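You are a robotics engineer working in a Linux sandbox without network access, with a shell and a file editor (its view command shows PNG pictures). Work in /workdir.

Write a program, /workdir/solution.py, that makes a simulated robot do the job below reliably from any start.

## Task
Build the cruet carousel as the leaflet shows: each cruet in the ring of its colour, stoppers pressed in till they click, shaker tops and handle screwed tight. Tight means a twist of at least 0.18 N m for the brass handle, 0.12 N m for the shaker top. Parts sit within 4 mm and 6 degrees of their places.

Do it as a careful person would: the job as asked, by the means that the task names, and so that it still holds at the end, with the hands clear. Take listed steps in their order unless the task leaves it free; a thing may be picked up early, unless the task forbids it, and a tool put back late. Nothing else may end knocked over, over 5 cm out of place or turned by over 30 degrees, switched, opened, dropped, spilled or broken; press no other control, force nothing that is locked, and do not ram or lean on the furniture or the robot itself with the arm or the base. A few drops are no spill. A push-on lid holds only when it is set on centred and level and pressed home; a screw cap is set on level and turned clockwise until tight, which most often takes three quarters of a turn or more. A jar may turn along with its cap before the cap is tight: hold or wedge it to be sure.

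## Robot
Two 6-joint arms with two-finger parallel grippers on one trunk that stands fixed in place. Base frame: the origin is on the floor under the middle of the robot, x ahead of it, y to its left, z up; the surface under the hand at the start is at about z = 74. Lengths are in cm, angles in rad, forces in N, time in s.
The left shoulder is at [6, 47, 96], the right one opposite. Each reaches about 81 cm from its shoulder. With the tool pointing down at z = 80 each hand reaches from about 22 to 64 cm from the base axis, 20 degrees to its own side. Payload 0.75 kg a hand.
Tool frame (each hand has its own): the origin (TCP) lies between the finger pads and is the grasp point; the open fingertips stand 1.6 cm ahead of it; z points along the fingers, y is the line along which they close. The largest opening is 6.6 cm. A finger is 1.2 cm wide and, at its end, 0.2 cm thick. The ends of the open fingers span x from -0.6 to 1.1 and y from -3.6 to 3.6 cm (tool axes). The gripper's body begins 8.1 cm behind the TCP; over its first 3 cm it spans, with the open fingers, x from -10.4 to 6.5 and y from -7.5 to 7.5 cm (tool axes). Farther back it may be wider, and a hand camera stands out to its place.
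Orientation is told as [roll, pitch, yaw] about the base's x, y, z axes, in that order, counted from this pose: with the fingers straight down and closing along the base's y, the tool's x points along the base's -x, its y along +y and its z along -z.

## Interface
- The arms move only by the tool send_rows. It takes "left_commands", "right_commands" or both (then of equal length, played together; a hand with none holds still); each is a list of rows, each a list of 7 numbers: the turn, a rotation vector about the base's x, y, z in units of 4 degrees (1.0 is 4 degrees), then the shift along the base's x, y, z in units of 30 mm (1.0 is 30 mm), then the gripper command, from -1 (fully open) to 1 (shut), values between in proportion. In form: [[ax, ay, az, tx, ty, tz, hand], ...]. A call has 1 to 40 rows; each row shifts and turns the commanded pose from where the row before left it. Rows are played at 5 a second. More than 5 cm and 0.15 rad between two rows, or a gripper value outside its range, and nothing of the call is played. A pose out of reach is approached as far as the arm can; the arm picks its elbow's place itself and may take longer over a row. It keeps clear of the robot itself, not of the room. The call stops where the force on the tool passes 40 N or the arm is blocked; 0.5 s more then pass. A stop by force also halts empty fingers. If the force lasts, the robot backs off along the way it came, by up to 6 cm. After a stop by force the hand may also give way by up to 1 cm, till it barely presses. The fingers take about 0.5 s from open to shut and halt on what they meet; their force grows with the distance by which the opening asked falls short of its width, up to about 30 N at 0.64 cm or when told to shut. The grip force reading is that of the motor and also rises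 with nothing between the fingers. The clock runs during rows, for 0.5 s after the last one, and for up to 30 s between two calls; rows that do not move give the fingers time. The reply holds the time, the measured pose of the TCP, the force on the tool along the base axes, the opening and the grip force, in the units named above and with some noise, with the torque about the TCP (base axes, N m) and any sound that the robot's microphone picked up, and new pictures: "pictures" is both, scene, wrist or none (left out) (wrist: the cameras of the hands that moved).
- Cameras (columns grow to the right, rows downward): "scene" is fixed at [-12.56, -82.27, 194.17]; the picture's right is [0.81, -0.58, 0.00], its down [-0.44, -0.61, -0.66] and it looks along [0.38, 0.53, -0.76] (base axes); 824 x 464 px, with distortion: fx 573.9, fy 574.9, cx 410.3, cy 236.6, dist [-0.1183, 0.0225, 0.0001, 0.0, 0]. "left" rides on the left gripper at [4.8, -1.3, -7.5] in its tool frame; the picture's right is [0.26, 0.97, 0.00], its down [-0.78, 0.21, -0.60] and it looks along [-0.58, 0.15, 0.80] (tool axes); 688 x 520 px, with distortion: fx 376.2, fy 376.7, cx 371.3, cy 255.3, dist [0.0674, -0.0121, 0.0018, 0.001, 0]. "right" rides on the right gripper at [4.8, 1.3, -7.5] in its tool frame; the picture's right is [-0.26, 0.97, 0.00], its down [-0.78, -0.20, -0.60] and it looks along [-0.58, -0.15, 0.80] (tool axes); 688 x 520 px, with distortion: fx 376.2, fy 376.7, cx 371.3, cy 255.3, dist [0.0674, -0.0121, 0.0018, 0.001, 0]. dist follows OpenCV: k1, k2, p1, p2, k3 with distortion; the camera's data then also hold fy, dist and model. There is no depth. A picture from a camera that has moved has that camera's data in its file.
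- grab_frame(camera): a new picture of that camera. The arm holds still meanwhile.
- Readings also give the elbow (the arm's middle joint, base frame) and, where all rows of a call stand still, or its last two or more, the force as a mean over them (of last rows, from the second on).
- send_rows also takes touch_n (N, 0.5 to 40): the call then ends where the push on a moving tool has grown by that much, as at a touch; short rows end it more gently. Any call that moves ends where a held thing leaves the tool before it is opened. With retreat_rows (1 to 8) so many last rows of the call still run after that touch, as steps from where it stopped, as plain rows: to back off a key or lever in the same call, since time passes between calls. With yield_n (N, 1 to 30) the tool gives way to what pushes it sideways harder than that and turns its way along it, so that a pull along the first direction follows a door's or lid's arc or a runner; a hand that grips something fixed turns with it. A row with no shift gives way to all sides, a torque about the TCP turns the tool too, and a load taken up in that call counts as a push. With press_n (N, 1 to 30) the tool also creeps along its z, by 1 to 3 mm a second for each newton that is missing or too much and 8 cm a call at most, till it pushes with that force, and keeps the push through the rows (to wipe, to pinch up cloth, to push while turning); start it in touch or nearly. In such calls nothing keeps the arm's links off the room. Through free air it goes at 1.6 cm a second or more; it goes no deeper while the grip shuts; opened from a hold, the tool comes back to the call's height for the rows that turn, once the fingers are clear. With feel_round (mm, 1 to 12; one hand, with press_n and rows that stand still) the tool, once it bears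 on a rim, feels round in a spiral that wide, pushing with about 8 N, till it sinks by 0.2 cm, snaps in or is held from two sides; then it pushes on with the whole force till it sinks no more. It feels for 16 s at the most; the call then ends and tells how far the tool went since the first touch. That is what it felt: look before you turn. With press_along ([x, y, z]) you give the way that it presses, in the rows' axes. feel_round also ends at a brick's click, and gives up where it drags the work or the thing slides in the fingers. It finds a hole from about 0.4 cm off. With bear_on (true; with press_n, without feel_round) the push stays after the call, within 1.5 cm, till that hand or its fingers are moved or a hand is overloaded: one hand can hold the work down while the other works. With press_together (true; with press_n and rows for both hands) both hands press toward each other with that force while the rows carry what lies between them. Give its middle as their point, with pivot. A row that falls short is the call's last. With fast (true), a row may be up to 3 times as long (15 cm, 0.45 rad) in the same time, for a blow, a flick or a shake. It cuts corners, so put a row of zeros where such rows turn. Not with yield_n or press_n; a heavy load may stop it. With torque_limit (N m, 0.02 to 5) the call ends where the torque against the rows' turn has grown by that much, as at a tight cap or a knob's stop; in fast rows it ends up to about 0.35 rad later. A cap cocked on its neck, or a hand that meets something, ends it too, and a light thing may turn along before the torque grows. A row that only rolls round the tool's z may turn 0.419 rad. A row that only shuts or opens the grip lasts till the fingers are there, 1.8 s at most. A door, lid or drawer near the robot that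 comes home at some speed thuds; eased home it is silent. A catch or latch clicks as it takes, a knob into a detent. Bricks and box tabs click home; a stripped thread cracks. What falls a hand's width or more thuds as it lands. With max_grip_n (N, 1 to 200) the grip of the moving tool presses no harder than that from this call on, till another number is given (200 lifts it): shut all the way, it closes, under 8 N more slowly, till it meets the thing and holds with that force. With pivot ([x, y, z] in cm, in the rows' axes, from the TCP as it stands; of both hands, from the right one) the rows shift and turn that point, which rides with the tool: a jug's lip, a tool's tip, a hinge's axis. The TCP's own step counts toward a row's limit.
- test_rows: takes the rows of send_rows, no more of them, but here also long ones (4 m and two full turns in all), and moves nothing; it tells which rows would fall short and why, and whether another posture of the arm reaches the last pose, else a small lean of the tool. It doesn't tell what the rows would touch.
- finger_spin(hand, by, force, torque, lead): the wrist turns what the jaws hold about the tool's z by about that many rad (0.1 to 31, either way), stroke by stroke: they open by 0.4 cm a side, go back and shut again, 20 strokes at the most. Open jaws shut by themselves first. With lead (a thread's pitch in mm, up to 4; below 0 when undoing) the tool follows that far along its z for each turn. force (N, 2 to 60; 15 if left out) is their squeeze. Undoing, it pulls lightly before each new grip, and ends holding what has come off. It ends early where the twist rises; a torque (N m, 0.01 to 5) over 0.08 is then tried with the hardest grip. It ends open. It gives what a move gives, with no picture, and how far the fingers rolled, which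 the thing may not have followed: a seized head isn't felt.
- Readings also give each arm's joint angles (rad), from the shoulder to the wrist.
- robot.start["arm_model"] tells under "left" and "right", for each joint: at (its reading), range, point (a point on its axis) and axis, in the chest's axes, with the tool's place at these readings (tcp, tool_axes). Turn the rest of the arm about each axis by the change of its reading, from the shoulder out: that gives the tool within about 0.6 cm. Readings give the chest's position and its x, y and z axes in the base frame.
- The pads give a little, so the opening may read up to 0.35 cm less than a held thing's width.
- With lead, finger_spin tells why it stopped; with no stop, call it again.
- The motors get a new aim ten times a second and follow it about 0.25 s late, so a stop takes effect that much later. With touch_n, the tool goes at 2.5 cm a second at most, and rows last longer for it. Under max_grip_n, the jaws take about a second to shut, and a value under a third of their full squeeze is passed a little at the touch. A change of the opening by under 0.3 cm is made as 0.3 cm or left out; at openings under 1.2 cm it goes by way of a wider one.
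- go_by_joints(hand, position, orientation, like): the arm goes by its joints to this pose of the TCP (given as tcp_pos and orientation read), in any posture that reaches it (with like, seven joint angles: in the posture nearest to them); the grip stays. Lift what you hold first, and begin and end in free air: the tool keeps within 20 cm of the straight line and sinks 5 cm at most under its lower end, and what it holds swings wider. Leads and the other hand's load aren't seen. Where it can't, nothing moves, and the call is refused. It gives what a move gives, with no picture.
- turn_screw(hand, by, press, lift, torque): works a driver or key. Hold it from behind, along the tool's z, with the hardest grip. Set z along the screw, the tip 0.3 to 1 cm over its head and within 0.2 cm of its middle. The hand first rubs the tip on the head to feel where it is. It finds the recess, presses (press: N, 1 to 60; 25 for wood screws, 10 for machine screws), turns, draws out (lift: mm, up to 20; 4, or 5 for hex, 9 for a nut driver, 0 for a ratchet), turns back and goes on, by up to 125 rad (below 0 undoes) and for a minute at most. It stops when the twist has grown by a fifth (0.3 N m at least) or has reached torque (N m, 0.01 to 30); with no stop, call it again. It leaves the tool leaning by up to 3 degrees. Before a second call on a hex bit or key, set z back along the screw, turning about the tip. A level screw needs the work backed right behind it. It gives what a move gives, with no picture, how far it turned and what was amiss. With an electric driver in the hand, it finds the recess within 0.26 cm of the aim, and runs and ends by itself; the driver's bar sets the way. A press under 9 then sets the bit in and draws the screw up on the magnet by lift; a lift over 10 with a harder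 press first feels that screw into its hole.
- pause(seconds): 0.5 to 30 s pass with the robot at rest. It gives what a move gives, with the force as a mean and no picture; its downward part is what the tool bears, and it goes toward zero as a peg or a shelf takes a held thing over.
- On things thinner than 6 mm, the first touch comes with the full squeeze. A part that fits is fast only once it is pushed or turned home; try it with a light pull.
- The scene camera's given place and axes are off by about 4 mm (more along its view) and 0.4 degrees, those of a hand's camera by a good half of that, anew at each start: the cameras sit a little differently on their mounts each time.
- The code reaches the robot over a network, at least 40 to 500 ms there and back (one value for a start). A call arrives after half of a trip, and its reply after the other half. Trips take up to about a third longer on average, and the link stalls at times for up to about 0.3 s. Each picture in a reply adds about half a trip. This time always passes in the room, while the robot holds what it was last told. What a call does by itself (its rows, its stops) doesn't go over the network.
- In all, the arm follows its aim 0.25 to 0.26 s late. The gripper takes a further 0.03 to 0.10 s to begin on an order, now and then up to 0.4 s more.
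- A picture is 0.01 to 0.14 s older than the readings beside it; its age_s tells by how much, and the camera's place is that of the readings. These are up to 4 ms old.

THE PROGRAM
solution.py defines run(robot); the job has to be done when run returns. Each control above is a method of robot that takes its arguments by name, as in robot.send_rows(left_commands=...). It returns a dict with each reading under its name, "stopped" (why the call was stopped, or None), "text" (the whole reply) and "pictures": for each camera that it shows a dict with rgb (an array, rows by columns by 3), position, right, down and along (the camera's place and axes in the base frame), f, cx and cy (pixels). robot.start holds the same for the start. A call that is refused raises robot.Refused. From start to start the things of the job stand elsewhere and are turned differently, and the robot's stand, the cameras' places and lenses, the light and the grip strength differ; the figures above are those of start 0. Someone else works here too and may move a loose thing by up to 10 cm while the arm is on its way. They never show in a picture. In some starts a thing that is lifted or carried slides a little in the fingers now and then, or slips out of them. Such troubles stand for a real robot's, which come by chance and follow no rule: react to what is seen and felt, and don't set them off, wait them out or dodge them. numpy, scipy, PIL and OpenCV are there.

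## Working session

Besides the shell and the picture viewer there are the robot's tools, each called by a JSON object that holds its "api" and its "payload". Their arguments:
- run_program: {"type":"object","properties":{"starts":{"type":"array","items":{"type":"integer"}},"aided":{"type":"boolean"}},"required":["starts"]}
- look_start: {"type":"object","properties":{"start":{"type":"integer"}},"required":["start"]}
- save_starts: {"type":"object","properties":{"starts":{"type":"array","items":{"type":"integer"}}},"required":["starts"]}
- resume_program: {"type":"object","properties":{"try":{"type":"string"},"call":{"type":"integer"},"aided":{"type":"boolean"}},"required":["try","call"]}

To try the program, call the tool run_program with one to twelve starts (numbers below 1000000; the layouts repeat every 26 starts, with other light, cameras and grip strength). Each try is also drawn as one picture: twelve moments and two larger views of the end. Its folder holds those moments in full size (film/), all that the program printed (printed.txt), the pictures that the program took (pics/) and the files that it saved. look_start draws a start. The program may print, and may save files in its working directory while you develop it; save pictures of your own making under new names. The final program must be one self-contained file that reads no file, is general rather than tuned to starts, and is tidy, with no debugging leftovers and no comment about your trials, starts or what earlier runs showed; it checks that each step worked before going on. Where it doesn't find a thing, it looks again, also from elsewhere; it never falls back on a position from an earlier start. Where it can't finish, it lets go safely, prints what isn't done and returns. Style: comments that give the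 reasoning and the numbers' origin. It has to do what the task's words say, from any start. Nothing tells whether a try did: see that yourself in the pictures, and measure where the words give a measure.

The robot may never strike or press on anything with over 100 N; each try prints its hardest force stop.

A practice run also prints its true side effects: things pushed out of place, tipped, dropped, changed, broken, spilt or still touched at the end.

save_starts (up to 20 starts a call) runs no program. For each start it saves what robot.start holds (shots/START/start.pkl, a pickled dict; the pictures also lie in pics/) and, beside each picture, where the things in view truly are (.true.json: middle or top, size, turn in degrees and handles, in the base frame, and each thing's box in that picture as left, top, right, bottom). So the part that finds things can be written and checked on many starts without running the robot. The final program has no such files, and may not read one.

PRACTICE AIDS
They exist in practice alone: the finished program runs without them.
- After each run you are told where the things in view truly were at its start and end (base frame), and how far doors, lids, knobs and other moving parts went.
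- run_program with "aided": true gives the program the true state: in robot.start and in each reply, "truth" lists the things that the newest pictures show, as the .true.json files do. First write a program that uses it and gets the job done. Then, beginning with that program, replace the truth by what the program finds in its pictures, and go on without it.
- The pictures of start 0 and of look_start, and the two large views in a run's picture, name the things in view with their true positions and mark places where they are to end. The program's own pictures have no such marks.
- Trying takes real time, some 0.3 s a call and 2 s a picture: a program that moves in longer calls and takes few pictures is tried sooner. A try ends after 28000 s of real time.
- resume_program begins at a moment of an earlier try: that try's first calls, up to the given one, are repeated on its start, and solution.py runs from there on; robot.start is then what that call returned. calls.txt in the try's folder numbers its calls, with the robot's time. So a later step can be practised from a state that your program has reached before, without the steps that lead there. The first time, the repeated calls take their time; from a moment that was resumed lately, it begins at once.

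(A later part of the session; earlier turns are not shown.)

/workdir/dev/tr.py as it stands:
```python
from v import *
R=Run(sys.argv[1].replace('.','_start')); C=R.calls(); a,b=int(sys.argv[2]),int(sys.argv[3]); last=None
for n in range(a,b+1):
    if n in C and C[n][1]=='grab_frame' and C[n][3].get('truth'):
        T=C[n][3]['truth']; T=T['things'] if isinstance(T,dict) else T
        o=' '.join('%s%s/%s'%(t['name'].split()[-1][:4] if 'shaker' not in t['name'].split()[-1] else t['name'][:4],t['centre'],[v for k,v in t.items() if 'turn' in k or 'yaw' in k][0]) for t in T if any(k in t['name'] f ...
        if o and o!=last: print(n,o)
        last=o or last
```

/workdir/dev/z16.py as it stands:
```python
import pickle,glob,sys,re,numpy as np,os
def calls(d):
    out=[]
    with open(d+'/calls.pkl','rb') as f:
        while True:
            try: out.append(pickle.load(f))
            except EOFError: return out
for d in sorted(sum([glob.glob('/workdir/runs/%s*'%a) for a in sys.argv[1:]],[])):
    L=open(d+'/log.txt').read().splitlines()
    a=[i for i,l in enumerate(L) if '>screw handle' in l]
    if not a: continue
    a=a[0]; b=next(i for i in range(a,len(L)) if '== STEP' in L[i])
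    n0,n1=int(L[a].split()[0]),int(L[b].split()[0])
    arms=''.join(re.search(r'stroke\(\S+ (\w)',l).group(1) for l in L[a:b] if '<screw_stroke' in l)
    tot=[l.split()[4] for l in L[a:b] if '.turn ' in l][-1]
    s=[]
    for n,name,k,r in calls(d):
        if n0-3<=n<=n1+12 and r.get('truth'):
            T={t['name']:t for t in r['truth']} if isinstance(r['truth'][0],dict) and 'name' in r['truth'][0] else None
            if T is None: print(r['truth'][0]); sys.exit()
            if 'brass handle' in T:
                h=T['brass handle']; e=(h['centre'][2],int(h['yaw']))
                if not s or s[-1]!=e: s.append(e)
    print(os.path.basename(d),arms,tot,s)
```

```bash
cd /workdir; for s in 63 71; do grep -E "CYCLE|TRUTH|\.turn|\.undo|JAMMED|PRINT|free_collar" runs/036_start$s/log.txt | cut -c1-200; done; cat dev/wrap.py | head -220
```

```text
 197  361.1 PRINT Looking again, since the ball does not show in its seat.
 314  549.9 == CYCLE 0
 316  549.9 TRUTH rel 25.0 collar 39.0 4 [80.8, 81.9] foot -31.0 handle (85.6, -135.0)
 332  578.4 TRUTH rel 16.0 collar 30.0 4 [80.8, 81.8] foot -31.0 handle (85.6, -135.0)
 347  598.1 TRUTH rel 11.0 collar -20.0 4 [80.8, 81.9] foot -31.0 handle (85.6, -150.0)
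 356  625.0  .turn turned 5.18 surplus 0.00 loose True
 370  655.3  .turn turned 10.36 surplus 0.00 loose True
 383  684.5  .turn turned 15.54 surplus 0.00 loose True
 396  714.4  .turn turned 20.72 surplus 0.00 loose True
 409  743.6  .turn turned 25.90 surplus 0.00 loose True
 420  764.5  .turn turned 26.04 surplus 0.00 loose True
 444  803.5  .turn turned 31.22 surplus 0.00 loose True
 470  854.4  .turn turned 36.40 surplus 0.00 loose True
 497  901.5  .turn turned 38.92 surplus 0.30 loose False
 502  905.2 TRUTH rel 30.0 collar -46.0 0 [80.9, 81.7] foot -31.0 handle (84.8, 153.0)
 502  905.2 == CYCLE 1
 511  933.7 .undo turned 33.74 surplus 0.00 loose False
 516  937.3 TRUTH rel 36.0 collar -40.0 0 [80.9, 81.7] foot -31.0 handle (84.9, 88.0)
 532  964.4 TRUTH rel 3.0 collar -73.0 3 [80.8, 81.8] foot -31.0 handle (84.9, 87.0)
 546  984.1 TRUTH rel 9.0 collar -112.0 2 [80.8, 81.8] foot -31.0 handle (84.9, 41.0)
 572 1036.8  .turn turned 38.22 surplus 0.33 loose False
 577 1040.6 TRUTH rel 31.0 collar -135.0 0 [80.9, 81.7] foot -31.0 handle (84.8, 151.0)
 577 1040.6 == CYCLE 2
 588 1072.5 .undo turned 33.04 surplus 0.00 loose False
 593 1076.3 TRUTH rel 36.0 collar -130.0 0 [80.9, 81.7] foot -31.0 handle (84.9, 87.0)
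 610 1103.9 TRUTH rel 20.0 collar -146.0 3 [80.8, 81.8] foot -31.0 handle (84.9, 87.0)
 612 1103.9 TRUTH rel 20.0 collar -146.0 3 [80.8, 81.8] foot -31.0 handle (84.9, 87.0)
 630 1141.7 PRINT wrapper stop
 309  582.4 == CYCLE 0
 311  582.4 TRUTH rel 30.0 collar -128.0 4 [80.8, 81.8] foot -68.0 handle None
 328  616.4 TRUTH rel 1.0 collar -157.0 4 [80.8, 81.8] foot -68.0 handle None
 342  637.6 TRUTH rel 3.0 collar 160.0 3 [80.8, 81.8] foot -68.0 handle None
 351  666.0  .turn turned 2.03 surplus 0.00 loose True
 365  697.0  .turn turned 4.41 surplus 0.00 loose True
 377  724.9  .turn turned 6.79 surplus 0.00 loose True
 389  750.9  .turn turned 9.17 surplus 0.00 loose True
 401  776.8  .turn turned 11.55 surplus 0.00 loose True
 413  802.7  .turn turned 13.93 surplus 0.00 loose True
 425  828.4  .turn turned 16.31 surplus 0.00 loose True
 436  853.0  .turn turned 18.69 surplus 0.00 loose True
 447  881.3  .turn turned 21.07 surplus 0.00 loose True
 459  909.3  .turn turned 23.45 surplus 0.00 loose True
 470  934.6  .turn turned 25.83 surplus 0.00 loose True
 482  955.2  .turn turned 26.04 surplus 0.00 loose True
 499  985.0  .turn turned 28.42 surplus 0.00 loose True
 516 1015.6  .turn turned 30.59 surplus 0.00 loose True
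 534 1048.5  .turn turned 32.97 surplus 0.00 loose True
 551 1079.1  .turn turned 35.14 surplus 0.00 loose True
 569 1111.9  .turn turned 37.52 surplus 0.00 loose True
 587 1144.8  .turn turned 38.36 surplus 0.35 loose False
 592 1149.2 TRUTH rel 30.0 collar 142.0 0 [80.9, 81.7] foot -68.0 handle None
 592 1149.2 == CYCLE 1
 600 1173.1 .undo turned 35.98 surplus 0.00 loose False
 614 1206.2 .undo turned 33.88 surplus 0.00 loose True
 619 1211.0 TRUTH rel 35.0 collar 147.0 0 [80.9, 81.7] foot -68.0 handle None
 636 1245.4 TRUTH rel 32.0 collar 144.0 1 [80.9, 81.8] foot -68.0 handle None
 650 1265.0 TRUTH rel 20.0 collar 132.0 1 [80.9, 81.8] foot -68.0 handle None
 651 1272.0 PRINT wrapper stop


# ---------------------------------------------------------------- development wrapper
import pickle as _pk, time as _tm, os as _os, glob as _gl, sys as _sy, traceback as _tb, resource as _rs
np.set_printoptions(precision=2, suppress=True, linewidth=220)
class _Late(BaseException): pass
class _D: troubles = 0; until = 1e18; n = 0; link = None; depth = 0; pending = None; f = None; job = None; last = ''
def _log(*a):
    if _D.f is None: _D.f = open('log.txt', 'w')
    print('%4d %6.1f %s' % (_D.n, _D.link.reply['t'] if _D.link else 0, ' ' * _D.depth) + ' '.join(str(x) for x in a), file=_D.f, flush=True)
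def _sh(x):
    if isinstance(x, Arm): return x.side[0].upper()
    if isinstance(x, Thing): return '%s%s' % (x.kind, x.pose.p) + ('' if x.pose.tilt() < .03 else '/%.0fdeg' % math.degrees(x.pose.tilt()))
    if isinstance(x, Pose): return '%s/%.2f' % (x.p, math.acos(np.clip(-x.R[2, 2], -1, 1)))
    if isinstance(x, Seat): return 'seat%s' % x.place()
    if isinstance(x, Plan): return 'plan(%.2f %s %s)' % (x.merit, x.arm and x.arm.side[0], x.grip and '%.2f' % math.acos(np.clip(-x.grip.R[2, 2], -1, 1)))
    if isinstance(x, Stroke): return 'stroke(%.2f %s %s %.2f %s)' % (x.merit, x.arm and x.arm.side[0], x.thing and x.thing.kind, x.angle, x.start and _sh(x.start))
    if isinstance(x, (float, np.floating)): return '%.2f' % x
    if isinstance(x, np.ndarray): return str(x) if x.ndim == 1 else '.'
    if isinstance(x, (list, tuple)): return '[%s]' % ' '.join(map(_sh, x)) if len(x) < 4 else '[%d]' % len(x)
    if isinstance(x, (View, Chart)): return 'v'
    return str(x)
def _trace(cls, names, after=None):
    for name in names.split():
        if not hasattr(cls, name): continue
        def make(fn, name):
            def wrapped(self, *a, **k):
                _log('>' + name, *map(_sh, ((self,) if isinstance(self, Arm) else ()) + a)); _D.depth += 1; c = _tm.process_time()
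                try: r = fn(self, *a, **k)
                finally: _D.depth -= 1
                c = _tm.process_time() - c
                if r is not None or c > 5: _log('<' + name, _sh(r), 'cpu %.0f' % c if c > 2 else '')
                return r
            return wrapped
        setattr(cls, name, make(getattr(cls, name), name))
def _after(cls, names, fn):
    for name in names.split():
        def make(old, name):
            def wrapped(self, *a, **k):
                r = old(self, *a, **k); s = fn(self, r, *a, **k)
                if s: _log('.' + name, s)
                return r
            return wrapped
        if hasattr(cls, name): setattr(cls, name, make(getattr(cls, name), name))
def _miss(arm, goal):
    pt = arm.hold.p if arm.held else np.zeros(3)
    return '%s miss %s F %s' % (_sh(arm), np.round(10 * (arm.pose().apply(pt) - goal.apply(pt)), 1), np.array(arm.reading('wrist_force')))
_after(Arm, 'approach push', lambda s, r, g, *a, **k: _miss(s, g) + ' z %.2f' % g.p[2])
_after(Arm, 'bear', lambda s, r, p, f, **k: _miss(s, p[-1]) + ' n %d f %.0f w %.2f tw %.3f' % (len(p), np.linalg.norm(f), s.opening, np.dot(s.reading('ft_torque'), s.read_pose().R[:, 2]) / s.read_pose().R[2, 2]))
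_after(Arm, 'shut', lambda s, r, *a: 'w %.2f grip %.1f' % (s.opening, s.reading('finger_force')))
_after(Hands, 'look', lambda s, r, arm, *a: '%s hold %s tilt %.1f w %.2f' % (r, arm.hold.p, math.degrees(arm.held_pose().tilt()), arm.opening))
_after(Carousel, 'measure', lambda s, r, v, t, seat: '%s %s off %s tilt %.1f' % (t.kind, r, np.round(10 * (t.pose.p - seat.place()), 1), math.degrees(t.pose.tilt())))
_after(Scout, 'take_stock', lambda s, r: ' '.join(_sh(t) for t in s.bench.things))
_after(Bench, 'watch', lambda s, r, *a: s.observer and _sh(s.observer) + _sh(s.observer.pose()) or 'none')
_after(Carousel, 'read_rings', lambda s, r, *a: str(s.rings))
_trace(Scout, 'take_stock spot miss')
_after(Wrench, 'turn undo', lambda s, r, *a: 'turned %.2f surplus %.2f loose %s%s' % (s.seat.turned, s.surplus, s.seat.loose, ' JAMMED' * int(s.jammed)))
_trace(Bench, 'park'); _trace(Arm, 'bend_over')
_after(Arm, 'bend_over', lambda s, r, g: _miss(s, g) + ' q %s' % s.joints())
_trace(Hands, 'pick let_go insert mount put_down put_back set_up')
_trace(Turner, 'hover_over drag spin_stroke spin screw_stroke screw press settle present hold_shaker withdraw free_collar carry')
_trace(Job, 'review overview free_hand')
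_close0 = Hands.close_on
def _close(self, arm, *a):
    try: return _close0(self, arm, *a)
    finally:
        if arm.bend < 0: arm.look(); _log('HOLD', _miss(arm, a[1]), 'q', arm.joints())
Hands.close_on = _close
_look0, _fit0, _call0 = Arm.look, fit, Link.call
def _look(self):
    v = _look0(self); v.n, v.side = _D.n, self.side
    with open('views.pkl', 'ab') as f:
        _pk.dump(dict(n=v.n, side=v.side, q=v.q, tool=(v.read_tool.p, v.read_tool.R), opening=v.opening, read=(v.read.p, v.read.R), focal=v.focal, centre=v.centre, dist=v.dist), f)
    return v
Arm.look = _look
def fit(loose, views, others=(), *a, **k):
    before = [g[0].pose.p.copy() for g, _ in loose]
    r = _fit0(loose, views, others, *a, **k)
    if len(views) <= 4:
        _log('  fit', ' '.join('%s %.2f' % (t.kind[:4], x) for t, x in r.items()), *[np.round(10 * (g[0].pose.p - b), 1) for (g, _), b in zip(loose, before)])
        _D.pending = dict(views=[(v.n, v.side, [(p.p, p.R) for p, _ in v.other_hands]) for v in views], arms={x.side: (x.chain.errors.copy(), x.chain.white) for x in _D.job.bench.arms},
                          things=[(t.kind, t.pose.p.copy(), t.pose.R.copy(), t in r) for t in dict.fromkeys([*r, *others])])
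    return r
def _call(self, name, **k):
    _D.link = self
    if _D.pending:
        with open('fits.pkl', 'ab') as f: _pk.dump(_D.pending, f)
        _D.pending = None
    if _tm.time() > _D.until: _D.until += 1e9; raise _Late()
    _D.n += 1
    r = _call0(self, name, **k)
    odd = [l for l in r['text'].splitlines() if l.startswith('heard')] + ([r['stopped']] if r['stopped'] else [])
    if odd: _log('!!', *odd)
    with open('calls.pkl', 'ab') as f: _pk.dump((_D.n, name, k, {a: b for a, b in r.items() if a != 'pictures'}), f)
    return r
Link.call = _call
def print(*a, _p=print, **k):
    if 'file' not in k: _log('PRINT', *a); a = ('[%d]' % _D.n,) + a
    _p(*a, **k)
class _P(_pk.Pickler):
    def persistent_id(self, o):
        if isinstance(o, type) and globals().get(o.__name__) is o: return ('class', o.__name__)
        if o is _D.link.robot: return ('robot', 0)
        for k, v in KINDS.items():
            if o is v: return ('kind', k)
class _U(_pk.Unpickler):
    def persistent_load(self, i):
        return globals()[i[1]] if i[0] == 'class' else _D.robot if i[0] == 'robot' else KINDS[i[1]]
_run0 = run; _advance0 = Job.advance
def run(robot):
    _D.robot = robot
    first = 0
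    if robot.start['t'] > 0:
        key = np.r_[robot.start['left_tcp_pos'], robot.start['right_tcp_pos'], robot.start['t'] / 10]
        def far(f): return np.linalg.norm(np.array(_os.path.basename(f)[:-4].split('_')[3:], float) - key)
        f = min(sorted(_gl.glob('/workdir/runs/*/st/s_*.pkl'), reverse=True), key=far)
        first, _D.n, job = _U(open(f, 'rb')).load(); job.bench.link.reply.update(robot.start)
        print('resumed', f[14:34], 'gap %.2f' % far(f))
    else:
        job = Job(robot)
    _D.job, _D.link = job, job.bench.link
    _os.makedirs('st', exist_ok=True)
    cfg = eval(open('/workdir/dev/cfg').read()); start = int(_os.getcwd().split('start')[-1])
    _D.until = _tm.time() + 60 * cfg.get('minutes', 70); _D.k = first; mode = cfg.get(start, '')
    global ORDER
    if cfg.get('short'): ORDER = (('cage',), ('platter',), ('salt', 'pepper'), ('top',))
    if mode == 'over': Wrench.PROOF = 2.5
    advance = Job.advance
    def stepped(self):
        R = _D.link.reply; R.pop('pictures', None)
        key = np.r_[R['left_tcp_pos'], R['right_tcp_pos'], R['t'] / 10]
        with open('st/s_%d_%d_%s.pkl' % (_D.k, _D.n, '_'.join('%.2f' % x for x in key)), 'wb') as f: _P(f).dump((_D.k, _D.n, job))
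        what = self.steps_left()[0][0] if self.checked else 'check'
        _log('== STEP', _D.k, what, 'cpu %.0f' % _tm.process_time(), 'MB', _rs.getrusage(0).ru_maxrss // 1024, 'min %.1f' % ((_tm.time() - t0) / 60)); _D.k += 1
        if what == cfg.get('stop') or _D.troubles > cfg.get('troubles', 7): raise _Late()
        try:
            if not (mode and _experiment(self, mode, what)): advance(self)
        except Trouble: _D.troubles += 1; raise
        except Exception:
            _D.troubles += 3
            _log(_tb.format_exc()); raise Trouble('CRASH ' + _tb.format_exc()[-300:])
    Job.advance = stepped; t0 = _tm.time(); Job.__new__ = lambda *a: job; Job.__init__ = lambda *a: None
    try:
        _run0(robot)
        if mode.startswith('lean'):
            for word in mode.split()[1:]:
                kind, off, ang = word.split(':'); C = job.carousel; cruet = [t for t in C.seats if t.kind == kind][0]
                _log('== LEAN', word)
                try:
                    st = job.spin_stroke(0.0, [cruet]); arm = st.arm
                    g = st.start.shifted(job.hover_over(arm, cruet, st.poses(), st.opening)); job.close_on(arm, kind, g, 30)
                    g = arm.pose(); d = cruet.pose.p - C.foot.pose.p; side = heading(math.atan2(d[1], d[0]) + float(ang)) * float(off)
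                    arm.lower(g.shifted(UP * 1.1), pace=0.3); arm.lower(g.shifted(UP * 1.1 + side), pace=0.3); arm.lower(g.shifted(UP * 0.8 + side), pace=0.2)
                    job.let_go(arm)
                except Trouble as e: print('lean', e)
                job.checked = False; _run0(robot)
    except _Late: print('wrapper stop')
    _log('== END cpu %.0f' % _tm.process_time(), 'MB', _rs.getrusage(0).ru_maxrss // 1024, 'min %.1f' % ((_tm.time() - t0) / 60))
def _lay(job, thing, flip):
    for yaws in (np.arange(12) * math.pi / 6,):
        spots = job.free_spots(thing, job.bench.arms)
        if flip: frames = [f for s in spots for f in frames_at(s + UP * thing.height, -UP)]
        else: frames = [f for s in spots[:2] for y in yaws for p in [resting(thing.kind, rests(thing.kind)[1], s, y)] for f in frames_at(p.p, p.R[:, 2])]
        plan = job.bench.plan(thing, frames, 3.0); _log('lay', _sh(plan))
        if plan.sound():
            job.pick(thing, plan); job.put_down(plan.arm, plan.put, (plan.put @ plan.grip).R); return True
def _truth():
    for arm in _D.job.bench.arms:
        arm.look()
        for t in _D.link.reply.get('truth') or []: _D.T = {**getattr(_D, 'T', {}), t['name']: t}
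    T = _D.T; c, f, h = T['brass collar'], T['carousel foot'], T.get('brass handle')
    _log('TRUTH rel', (c['yaw'] - f['yaw']) % 45, 'collar', c['yaw'], c['tilt'], c['foot_top_z'], 'foot', f['yaw'], 'handle', h and (h['centre'][2], h['yaw']))
    return (c['yaw'] - f['yaw']) % 45
def _experiment(job, mode, what):
    if mode.startswith('jam') and what == 'fasten the handle':
        C = job.carousel; handle = [t for t in C.seats if t.kind == 'handle'][0]; collar = [t for t in C.seats if t.kind == 'collar'][0]; seat = C.seats[handle]
        for cycle in range(9):
            try:
                _log('== CYCLE', cycle)
                if not seat.loose:
                    job.wrench_stroke(handle, Wrench(THREADS['handle'], seat).undo, 74); seat.loose, seat.jams = True, 0
                    while seat.turned > 35.0: job.wrench_stroke(handle, Wrench(THREADS['handle'], seat).undo, 30)
                for k in range(2):
                    d = (_truth() - (6.5, 22.0)[(cycle + int(mode[3:])) % 2] + 2.5) % 45 - 2.5
                    if abs(d) <= 2.5: break
                    st = job.spin_stroke(-math.radians(d + 2), [collar]); st.start = st.start.shifted(UP * 0.1); job.carry(st, 0.0)
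                _truth(); job.screw(handle); _truth()
            except Trouble as e:
                print('jam', e)
                for arm in job.upper_first(): job.free_hand(arm)
                job.review()
        raise _Late()
    if mode.startswith('tangle'):
        b = job.bench; obs, wk = (b.left, b.right) if mode == 'tangle' else (b.right, b.left); s = obs.sign
        qo, qw = np.array([1.4, .54, 1.04, -.31, 1.43, 1.03]), np.array([1.09, .97, .62, 0, 1.58, 2.77])
        O, W = obs.chain.frames(qo)[0], wk.chain.frames(qw)[0]; _log(_sh(O), _sh(W))
        b.park(wk); b.park(obs); b.travel(obs, O); b.observer = obs
        W0 = swung(W, np.array([37.15, -0.71 * s, 0]), 2.2 * s); W0.p[2] = W.p[2] = 85.3
        wk.move(W0.shifted(UP * 5), W0); wk.bear([swung(W0, np.array([37.15, -0.71 * s, 0]), -a * s) for a in np.arange(32) * .071], 0 * UP)
        _log('AT', _sh(wk.pose()), _sh(obs.pose()))
        for k in range(4):
            try:
                if k:
                    job.checked = False; _advance0(job); _log('AT', _sh(wk.pose()), _sh(obs.pose()))
                b.make_way(wk, Pose([37, 0, 100], attitude(0)))
                print('FREE', k); break
            except Trouble as e: print('tangle', k, e, _D.link.reply['text'][-200:])
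        raise _Late()
    if mode == 'presslid' and what == 'mount a stopper' and not hasattr(job, 'did'):
        job.did = 1; lid = [t for t in job.carousel.seats if t.kind == 'lid'][0]
        try: job.press(lid); print('LID CLICKED')
        except Trouble as e: print('LID:', e)
        return True
    if mode.startswith('topple') and what == 'place the foot':
        for word in mode.split()[1:]:
            kind = word.rstrip('!'); _log('== TOPPLE', word)
            for stage in range(7):
                try:
                    for arm in job.bench.arms:
                        if stage: job.free_hand(arm)
```

```bash
cd /workdir/dev; W=170 ./lg 036.57 535 572 | grep -v " fit "; python tr.py 036.57 530 680 handle collar foot
```

```text
 535 978.1 .bear R miss [-0.2 -2.2 0. ] F [10.6 10.4 1.2] n 1 f 2 w 2.49 tw 0.249
 535 978.1 .turn turned 35.49 surplus 0.00 loose True JAMMED
 538 982.1 >free_collar handle[41.7 -1.68 81.77] <<run_path>.Wrench object at 0x7f6793bce660>
 538 982.1 PRINT Easing the handle, since it has jammed short of its seat.
 538 982.1 >screw_stroke handle[41.7 -1.68 81.77]
 538 982.1 <screw_stroke stroke(1.88 r handle -2.40 [41.74 -1.75 87.66]/0.20) 
 538 982.1 >hover_over R handle[41.7 -1.68 81.77] [35] 3.50
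 540 991.0 .watch L[28.15 12.49 99.86]/0.56
 543 995.5 .measure handle True off [ 0.1 -0.2 0.5] tilt 0.2
 543 995.5 <hover_over [-0.03 -0.07 0.04] 
 544 997.5 .push R miss [ 1.3 0.1 -2.8] F [ 9.2 13.1 0.1] z 88.20
 545 998.4 .push R miss [ 0.6 -0.5 -1. ] F [ 9.8 13.1 -0.6] z 87.70
 546 999.4 .shut w 2.49 grip 32.8
 547 1004.5 .bear R miss [-0.7 1.5 -0.5] F [-5.3 -3.4 1.8] n 18 f 6 w 2.49 tw 0.123
 547 1004.5 .undo turned 33.11 surplus 0.00 loose True
 550 1008.2 >spin_stroke -0.42 [collar[41.65 -1.73 81.01]]
 550 1008.2 <spin_stroke stroke(0.42 r collar -0.42 [41.35 -1.56 82.74]/0.00) 
 550 1008.2 >carry stroke(0.42 r collar -0.42 [41.35 -1.56 82.84]/0.00) 0.00
 550 1008.2 >hover_over R collar[41.65 -1.73 81.01] [7] 4.40
 552 1014.6 .watch L[28.23 12.58 95.14]/0.54
 555 1020.1 <hover_over [-0.04 -0. -0.06] 
 556 1024.6 .push R miss [ -1.4 -4. -12.6] F [ 8.7 10.1 -0.9] z 83.38
 557 1025.6 .shut w 3.35 grip 32.8
 557 1025.6 PRINT jam the fingers missed the collar
 569 1045.4 .read_rings ['soy', 'vinegar', 'chilli', 'salt', 'pepper']
 569 1045.4 .measure handle True off [0.2 0.3 0.9] tilt 0.3
 569 1045.4 == CYCLE 1
 571 1045.4 TRUTH rel 22.0 collar -121.0 2 [80.9, 81.8] foot -98.0 handle (84.9, 40.0)
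 571 1045.4 >spin_stroke -0.31 [collar[41.56 -1.97 80.88]]
 571 1045.4 <spin_stroke stroke(0.31 r collar -0.31 [41.91 -1.97 82.61]/0.00) 
 571 1045.4 >carry stroke(0.31 r collar -0.31 [41.91 -1.97 82.71]/0.00) 0.00
 571 1045.4 >hover_over R collar[41.56 -1.97 80.88] [5] 4.40
542 foot[42.6, -1.6, 78.6]/-98.0 coll[42.6, -1.6, 81.3]/-121.0 hand[42.6, -1.6, 84.9]/-99.0
554 foot[42.6, -1.6, 78.6]/-98.0 coll[42.6, -1.6, 81.3]/-121.0 hand[42.6, -1.6, 84.9]/40.0
565 foot[42.5, -1.8, 78.6]/-98.0 coll[42.4, -1.7, 81.3]/-121.0 hand[42.5, -1.8, 84.9]/40.0
585 foot[42.5, -1.8, 78.6]/-98.0 coll[42.5, -1.8, 81.3]/-132.0 hand[42.5, -1.8, 84.9]/24.0
600 foot[42.5, -1.8, 78.6]/-98.0 coll[42.5, -1.9, 81.3]/-137.0 hand[42.5, -1.8, 84.9]/24.0
623 foot[42.5, -1.8, 78.6]/-98.0 coll[42.5, -1.9, 81.3]/-138.0 hand[42.5, -1.8, 84.9]/-99.0
635 foot[42.3, -2.0, 78.6]/-97.0 coll[42.3, -2.0, 81.3]/-137.0 hand[42.3, -2.0, 84.9]/49.0
644 foot[42.3, -2.0, 78.6]/-97.0 coll[42.3, -2.0, 81.3]/-161.0 hand[42.3, -2.0, 84.9]/50.0
667 foot[42.3, -2.0, 78.6]/-98.0 coll[42.3, -2.1, 81.3]/-162.0 hand[42.3, -2.0, 84.9]/-88.0
```

```bash
cd /workdir; grep -n -i -B1 -A6 "collar\|\"foot\"\|\"handle\"" src/e_parts.py | head -120
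```

```text
21-KINDS = {
22:    "foot": _one([(0, 0), (8.5, 0), (8.5, 1.0), (8.02, 1.55), (5.32, 1.55), (3.89, 1.55), (0.6, 1.55), (0.6, 6.7),
23-                  (0.5, 6.88), (0.4, 6.88), (0.4, 9.0), (0.28, 9.15), (0, 9.15)], rims=[1, 2, 3, 4, 5, 6, 8, 11]),
24-    "cage": _one([(0.65, 0), (6.1, 0), (6.1, 1.0), (1.4, 1.0), (1.4, 1.87), (0.65, 1.87)])
25-    + _around(Shape([(1.06, 0), (1.2, 0), (1.2, 1.0), (1.06, 1.0)], rims=[3], limbs=False, solid=False),
26-              POCKET_CIRCLE, 6),
27-    "ball": [(Sphere(1.0), np.zeros(3))],
28-    "platter": _one([(0.65, 0), (9.8, 0), (9.8, 0.87), (9.65, 1.0), (1.69, 1.0), (1.69, 3.22), (0.68, 3.22)],
--
31-                    rims=[1, 2, 4, 5]), RING_CIRCLE, 5),
32:    "collar": _one([(0.45, 0), (1.4, 0), (1.4, 0.8), (0.52, 0.8)]),
33:    "handle": _one([(0.45, 0), (1.26, 0), (1.26, 1.59), (0.55, 2.09), (0.55, 4.3), (1.27, 4.61), (1.27, 5.81),
34-                    (0.78, 6.33), (0, 6.33), (0, 1.6), (0.45, 1.6)], rims=range(8)),
35-    "pepper": _SHAKER,
36-    "salt": _SHAKER,
37-    "chilli": _one([(0, 0), (1.85, 0), (2.0, 0.22), (2.0, 4.8), (1.64, 4.8), (1.64, 0.8), (0, 0.8)], rims=[1, 3, 4]),
38-    "vinegar": _BOTTLE,
39-    "soy": _BOTTLE,
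--
52-           "salt": (0.68, 0.68, 0.66), "pepper": (0.17, 0.25, 0.4), "lid": (0.3, 0.5, 0.36),
53:           "handle": (0.4, 0.27, 0.06), "collar": (0.55, 0.42, 0.11), "stopper": (0.72, 0.7, 0.66),
54-           "top": (0.55, 0.55, 0.53), "ball": (0.42, 0.38, 0.32)}
55-
56-
57-def colour_gap(colours, kind):
58-    """How unlike a kind the median of some colours is: by hue, and less by brightness, which shade changes."""
59-    r, g, b = np.log((np.median(colours, axis=0) + 0.03) / (np.array(COLOURS[kind]) + 0.03))
```

```bash
cd /workdir/dev; for s in 38 26 33 34; do echo == $s; python tr.py 036.$s 420 700 handle collar foot; done; cat z19.py; cat tr.py
```

```text
== 38
430 foot[37.0, -3.4, 78.6]/110.0 coll[37.0, -3.4, 81.3]/-140.0
453 foot[37.0, -3.5, 78.6]/110.0 coll[37.0, -3.4, 81.3]/-141.0
466 foot[37.0, -3.5, 78.6]/110.0 coll[36.9, -3.4, 81.3]/-141.0
476 foot[37.0, -3.5, 78.6]/110.0 coll[37.0, -3.4, 81.3]/-165.0
501 foot[37.0, -3.5, 78.6]/110.0 coll[37.0, -3.4, 81.3]/-166.0
524 foot[37.0, -3.5, 78.6]/110.0 coll[36.9, -3.5, 81.3]/179.0
553 foot[37.0, -3.5, 78.6]/110.0 coll[37.0, -3.5, 81.3]/166.0
565 foot[37.0, -3.5, 78.6]/110.0 coll[37.0, -3.5, 81.3]/161.0
580 foot[37.0, -3.5, 78.6]/110.0 coll[37.0, -3.5, 81.3]/167.0
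595 foot[37.0, -3.5, 78.6]/110.0 coll[36.9, -3.5, 81.3]/159.0
== 26
429 foot[31.2, -8.3, 78.6]/89.0 coll[31.2, -8.2, 81.3]/-85.0
454 foot[31.2, -8.3, 78.6]/89.0 coll[31.2, -8.3, 81.3]/-84.0
479 foot[31.3, -8.5, 78.6]/89.0 coll[31.2, -8.5, 81.3]/-85.0
503 foot[31.3, -8.6, 78.6]/88.0 coll[31.3, -8.6, 81.3]/-108.0
518 foot[31.3, -8.7, 78.6]/88.0 coll[31.3, -8.7, 81.3]/-103.0
533 foot[31.2, -8.7, 78.6]/88.0 coll[31.2, -8.7, 81.3]/-116.0
570 foot[31.3, -9.2, 78.6]/85.0 coll[31.3, -9.2, 81.3]/-137.0
585 foot[31.3, -9.2, 78.6]/85.0 coll[31.3, -9.2, 81.3]/-129.0
601 foot[31.3, -9.2, 78.6]/85.0 coll[31.3, -9.2, 81.3]/-136.0
629 foot[31.3, -9.2, 78.6]/85.0 coll[31.3, -9.2, 81.3]/-137.0
653 foot[31.3, -9.2, 78.6]/85.0 coll[31.2, -9.2, 81.3]/-160.0
== 33
429 foot[37.2, -1.9, 78.6]/166.0 coll[37.2, -1.9, 81.3]/-141.0 hand[37.2, -1.9, 85.0]/-126.0
454 foot[37.2, -1.9, 78.6]/166.0 coll[37.2, -1.9, 81.3]/-141.0 hand[37.2, -1.9, 84.9]/-62.0
478 foot[37.2, -1.9, 78.6]/166.0 coll[37.2, -1.9, 81.3]/-164.0 hand[37.2, -1.9, 84.8]/153.0
479 foot[37.2, -1.9, 78.6]/166.0 coll[37.2, -1.9, 81.3]/-164.0
481 foot[37.2, -1.9, 78.6]/166.0 coll[37.2, -1.9, 81.3]/-164.0 hand[37.2, -1.9, 84.8]/153.0
493 foot[37.2, -1.9, 78.6]/166.0 coll[37.2, -1.9, 81.3]/-159.0 hand[37.2, -1.9, 84.9]/79.0
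498 foot[37.2, -1.9, 78.6]/166.0 coll[37.2, -1.9, 81.3]/-159.0
508 foot[37.2, -1.9, 78.6]/166.0 coll[37.2, -1.9, 81.3]/-173.0
517 foot[37.2, -1.9, 78.6]/166.0 coll[37.2, -1.9, 81.3]/-173.0 hand[37.2, -1.9, 84.9]/64.0
538 foot[37.2, -2.0, 78.6]/166.0 coll[37.2, -2.0, 81.3]/172.0 hand[37.2, -2.0, 84.8]/153.0
539 foot[37.2, -2.0, 78.6]/166.0 coll[37.2, -2.0, 81.3]/172.0
541 foot[37.2, -2.0, 78.6]/166.0 coll[37.2, -2.0, 81.3]/172.0 hand[37.2, -2.0, 84.8]/153.0
552 foot[37.2, -2.0, 78.6]/166.0 coll[37.2, -2.0, 81.3]/178.0 hand[37.2, -2.0, 84.9]/58.0
557 foot[37.2, -2.0, 78.6]/166.0 coll[37.2, -2.0, 81.3]/178.0
567 foot[37.2, -2.0, 78.6]/166.0 coll[37.2, -2.0, 81.3]/172.0 hand[37.2, -2.0, 84.9]/58.0
593 foot[37.2, -2.1, 78.6]/165.0 coll[37.2, -2.1, 81.3]/170.0
606 foot[37.2, -2.1, 78.6]/165.0 coll[37.2, -2.2, 81.3]/170.0
616 foot[37.2, -2.1, 78.6]/165.0 coll[37.2, -2.1, 81.3]/147.0 hand[37.2, -2.1, 85.0]/125.0
== 34
429 foot[38.4, -0.3, 78.6]/-164.0 coll[38.3, -0.3, 81.3]/-20.0 hand[38.4, -0.3, 85.2]/-104.0
441 foot[38.4, -0.3, 78.6]/-164.0 coll[38.4, -0.3, 81.3]/-20.0 hand[38.4, -0.3, 85.2]/96.0
453 foot[38.5, -0.2, 78.6]/-164.0 coll[38.4, -0.2, 81.3]/-20.0 hand[38.5, -0.2, 85.1]/-64.0
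465 foot[38.5, -0.2, 78.6]/-164.0 coll[38.4, -0.2, 81.3]/-20.0 hand[38.5, -0.2, 85.1]/-160.0
482 foot[38.4, -0.3, 78.6]/-164.0 coll[38.4, -0.2, 81.3]/-20.0 hand[38.4, -0.3, 85.0]/39.0
500 foot[38.4, -0.3, 78.6]/-164.0 coll[38.4, -0.2, 81.3]/-20.0 hand[38.4, -0.3, 85.0]/-124.0
518 foot[38.4, -0.3, 78.6]/-164.0 coll[38.4, -0.2, 81.3]/-21.0 hand[38.4, -0.3, 84.9]/75.0
537 foot[38.4, -0.3, 78.6]/-164.0 coll[38.4, -0.3, 81.3]/-24.0 hand[38.4, -0.3, 84.9]/-83.0
559 foot[38.4, -0.2, 78.6]/-164.0 coll[38.4, -0.2, 81.3]/-45.0 hand[38.4, -0.2, 84.8]/-140.0
573 foot[38.4, -0.2, 78.6]/-164.0 coll[38.4, -0.2, 81.3]/-39.0 hand[38.4, -0.2, 84.9]/9.0
583 foot[38.4, -0.2, 78.6]/-164.0 coll[38.4, -0.2, 81.3]/-39.0 hand[38.4, -0.2, 84.9]/129.0
598 foot[38.4, -0.2, 78.6]/-164.0 coll[38.4, -0.3, 81.3]/-54.0 hand[38.4, -0.2, 84.9]/129.0
625 foot[38.5, -0.2, 78.6]/-164.0 coll[38.4, -0.2, 81.3]/-56.0 hand[38.5, -0.2, 84.9]/0.0
637 foot[38.5, -0.2, 78.6]/-164.0 coll[38.4, -0.2, 81.3]/-55.0 hand[38.5, -0.2, 84.9]/161.0
647 foot[38.5, -0.2, 78.6]/-164.0 coll[38.4, -0.2, 81.3]/-81.0 hand[38.5, -0.2, 84.9]/161.0
668 foot[38.5, -0.2, 78.6]/-164.0 coll[38.4, -0.2, 81.3]/-81.0 hand[38.5, -0.2, 84.9]/13.0
import sys; A=sys.argv[1:]; sys.argv=['x']
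exec(open('z16.py').read().split('for d in sorted')[0])
for d in sorted(sum([glob.glob('/workdir/runs/%s*'%a) for a in A],[])):
    C=calls(d); L=open(d+'/log.txt').read()
    m=re.search(r'(\d+) +\S+ +\.turn turned (\S+) surplus \S+ loose False',L)
    n0,tot=int(m.group(1)),float(m.group(2))
    n1=int(re.search(r'(\d+) +\S+ +>mount collar',L).group(1))
    tw={int(a):float(b) for a,b in re.findall(r'(\d+) +\S+ +\.bear .* tw (\S+)',L)}
    print('==',d,tot); last=None
    for n,nm,kk,r in C:
        if n1+6<=n<=n0+2:
            T={t['name']:t for t in r.get('truth') or []}
            c,f,h=T.get('brass collar'),T.get('carousel foot'),T.get('brass handle')
            if c and c['centre'][2]<82 and c['centre'][2]>80:
                e=(c['centre'],c['foot_top_z'],c['tilt'],c['yaw'],f and f['centre'][:2],f and f['yaw'])
                if e!=last or tw.get(n,0)>.1: print(n,*e,'| h',h and (h['centre'][2],h['yaw']),tw.get(n,''))
                last=e
from v import *
R=Run(sys.argv[1].replace('.','_start')); C=R.calls(); a,b=int(sys.argv[2]),int(sys.argv[3]); last=None
for n in range(a,b+1):
    if n in C and C[n][1]=='grab_frame' and C[n][3].get('truth'):
        T=C[n][3]['truth']; T=T['things'] if isinstance(T,dict) else T
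        o=' '.join('%s%s/%s'%(t['name'].split()[-1][:4] if 'shaker' not in t['name'].split()[-1] else t['name'][:4],t['centre'],[v for k,v in t.items() if 'turn' in k or 'yaw' in k][0]) for t in T if any(k in t['name'] for k in sys.argv[4:]) and t['centre'][2]>float(os.environ.get('Z',0)))
        if o and o!=last: print(n,o)
        last=o or last
```

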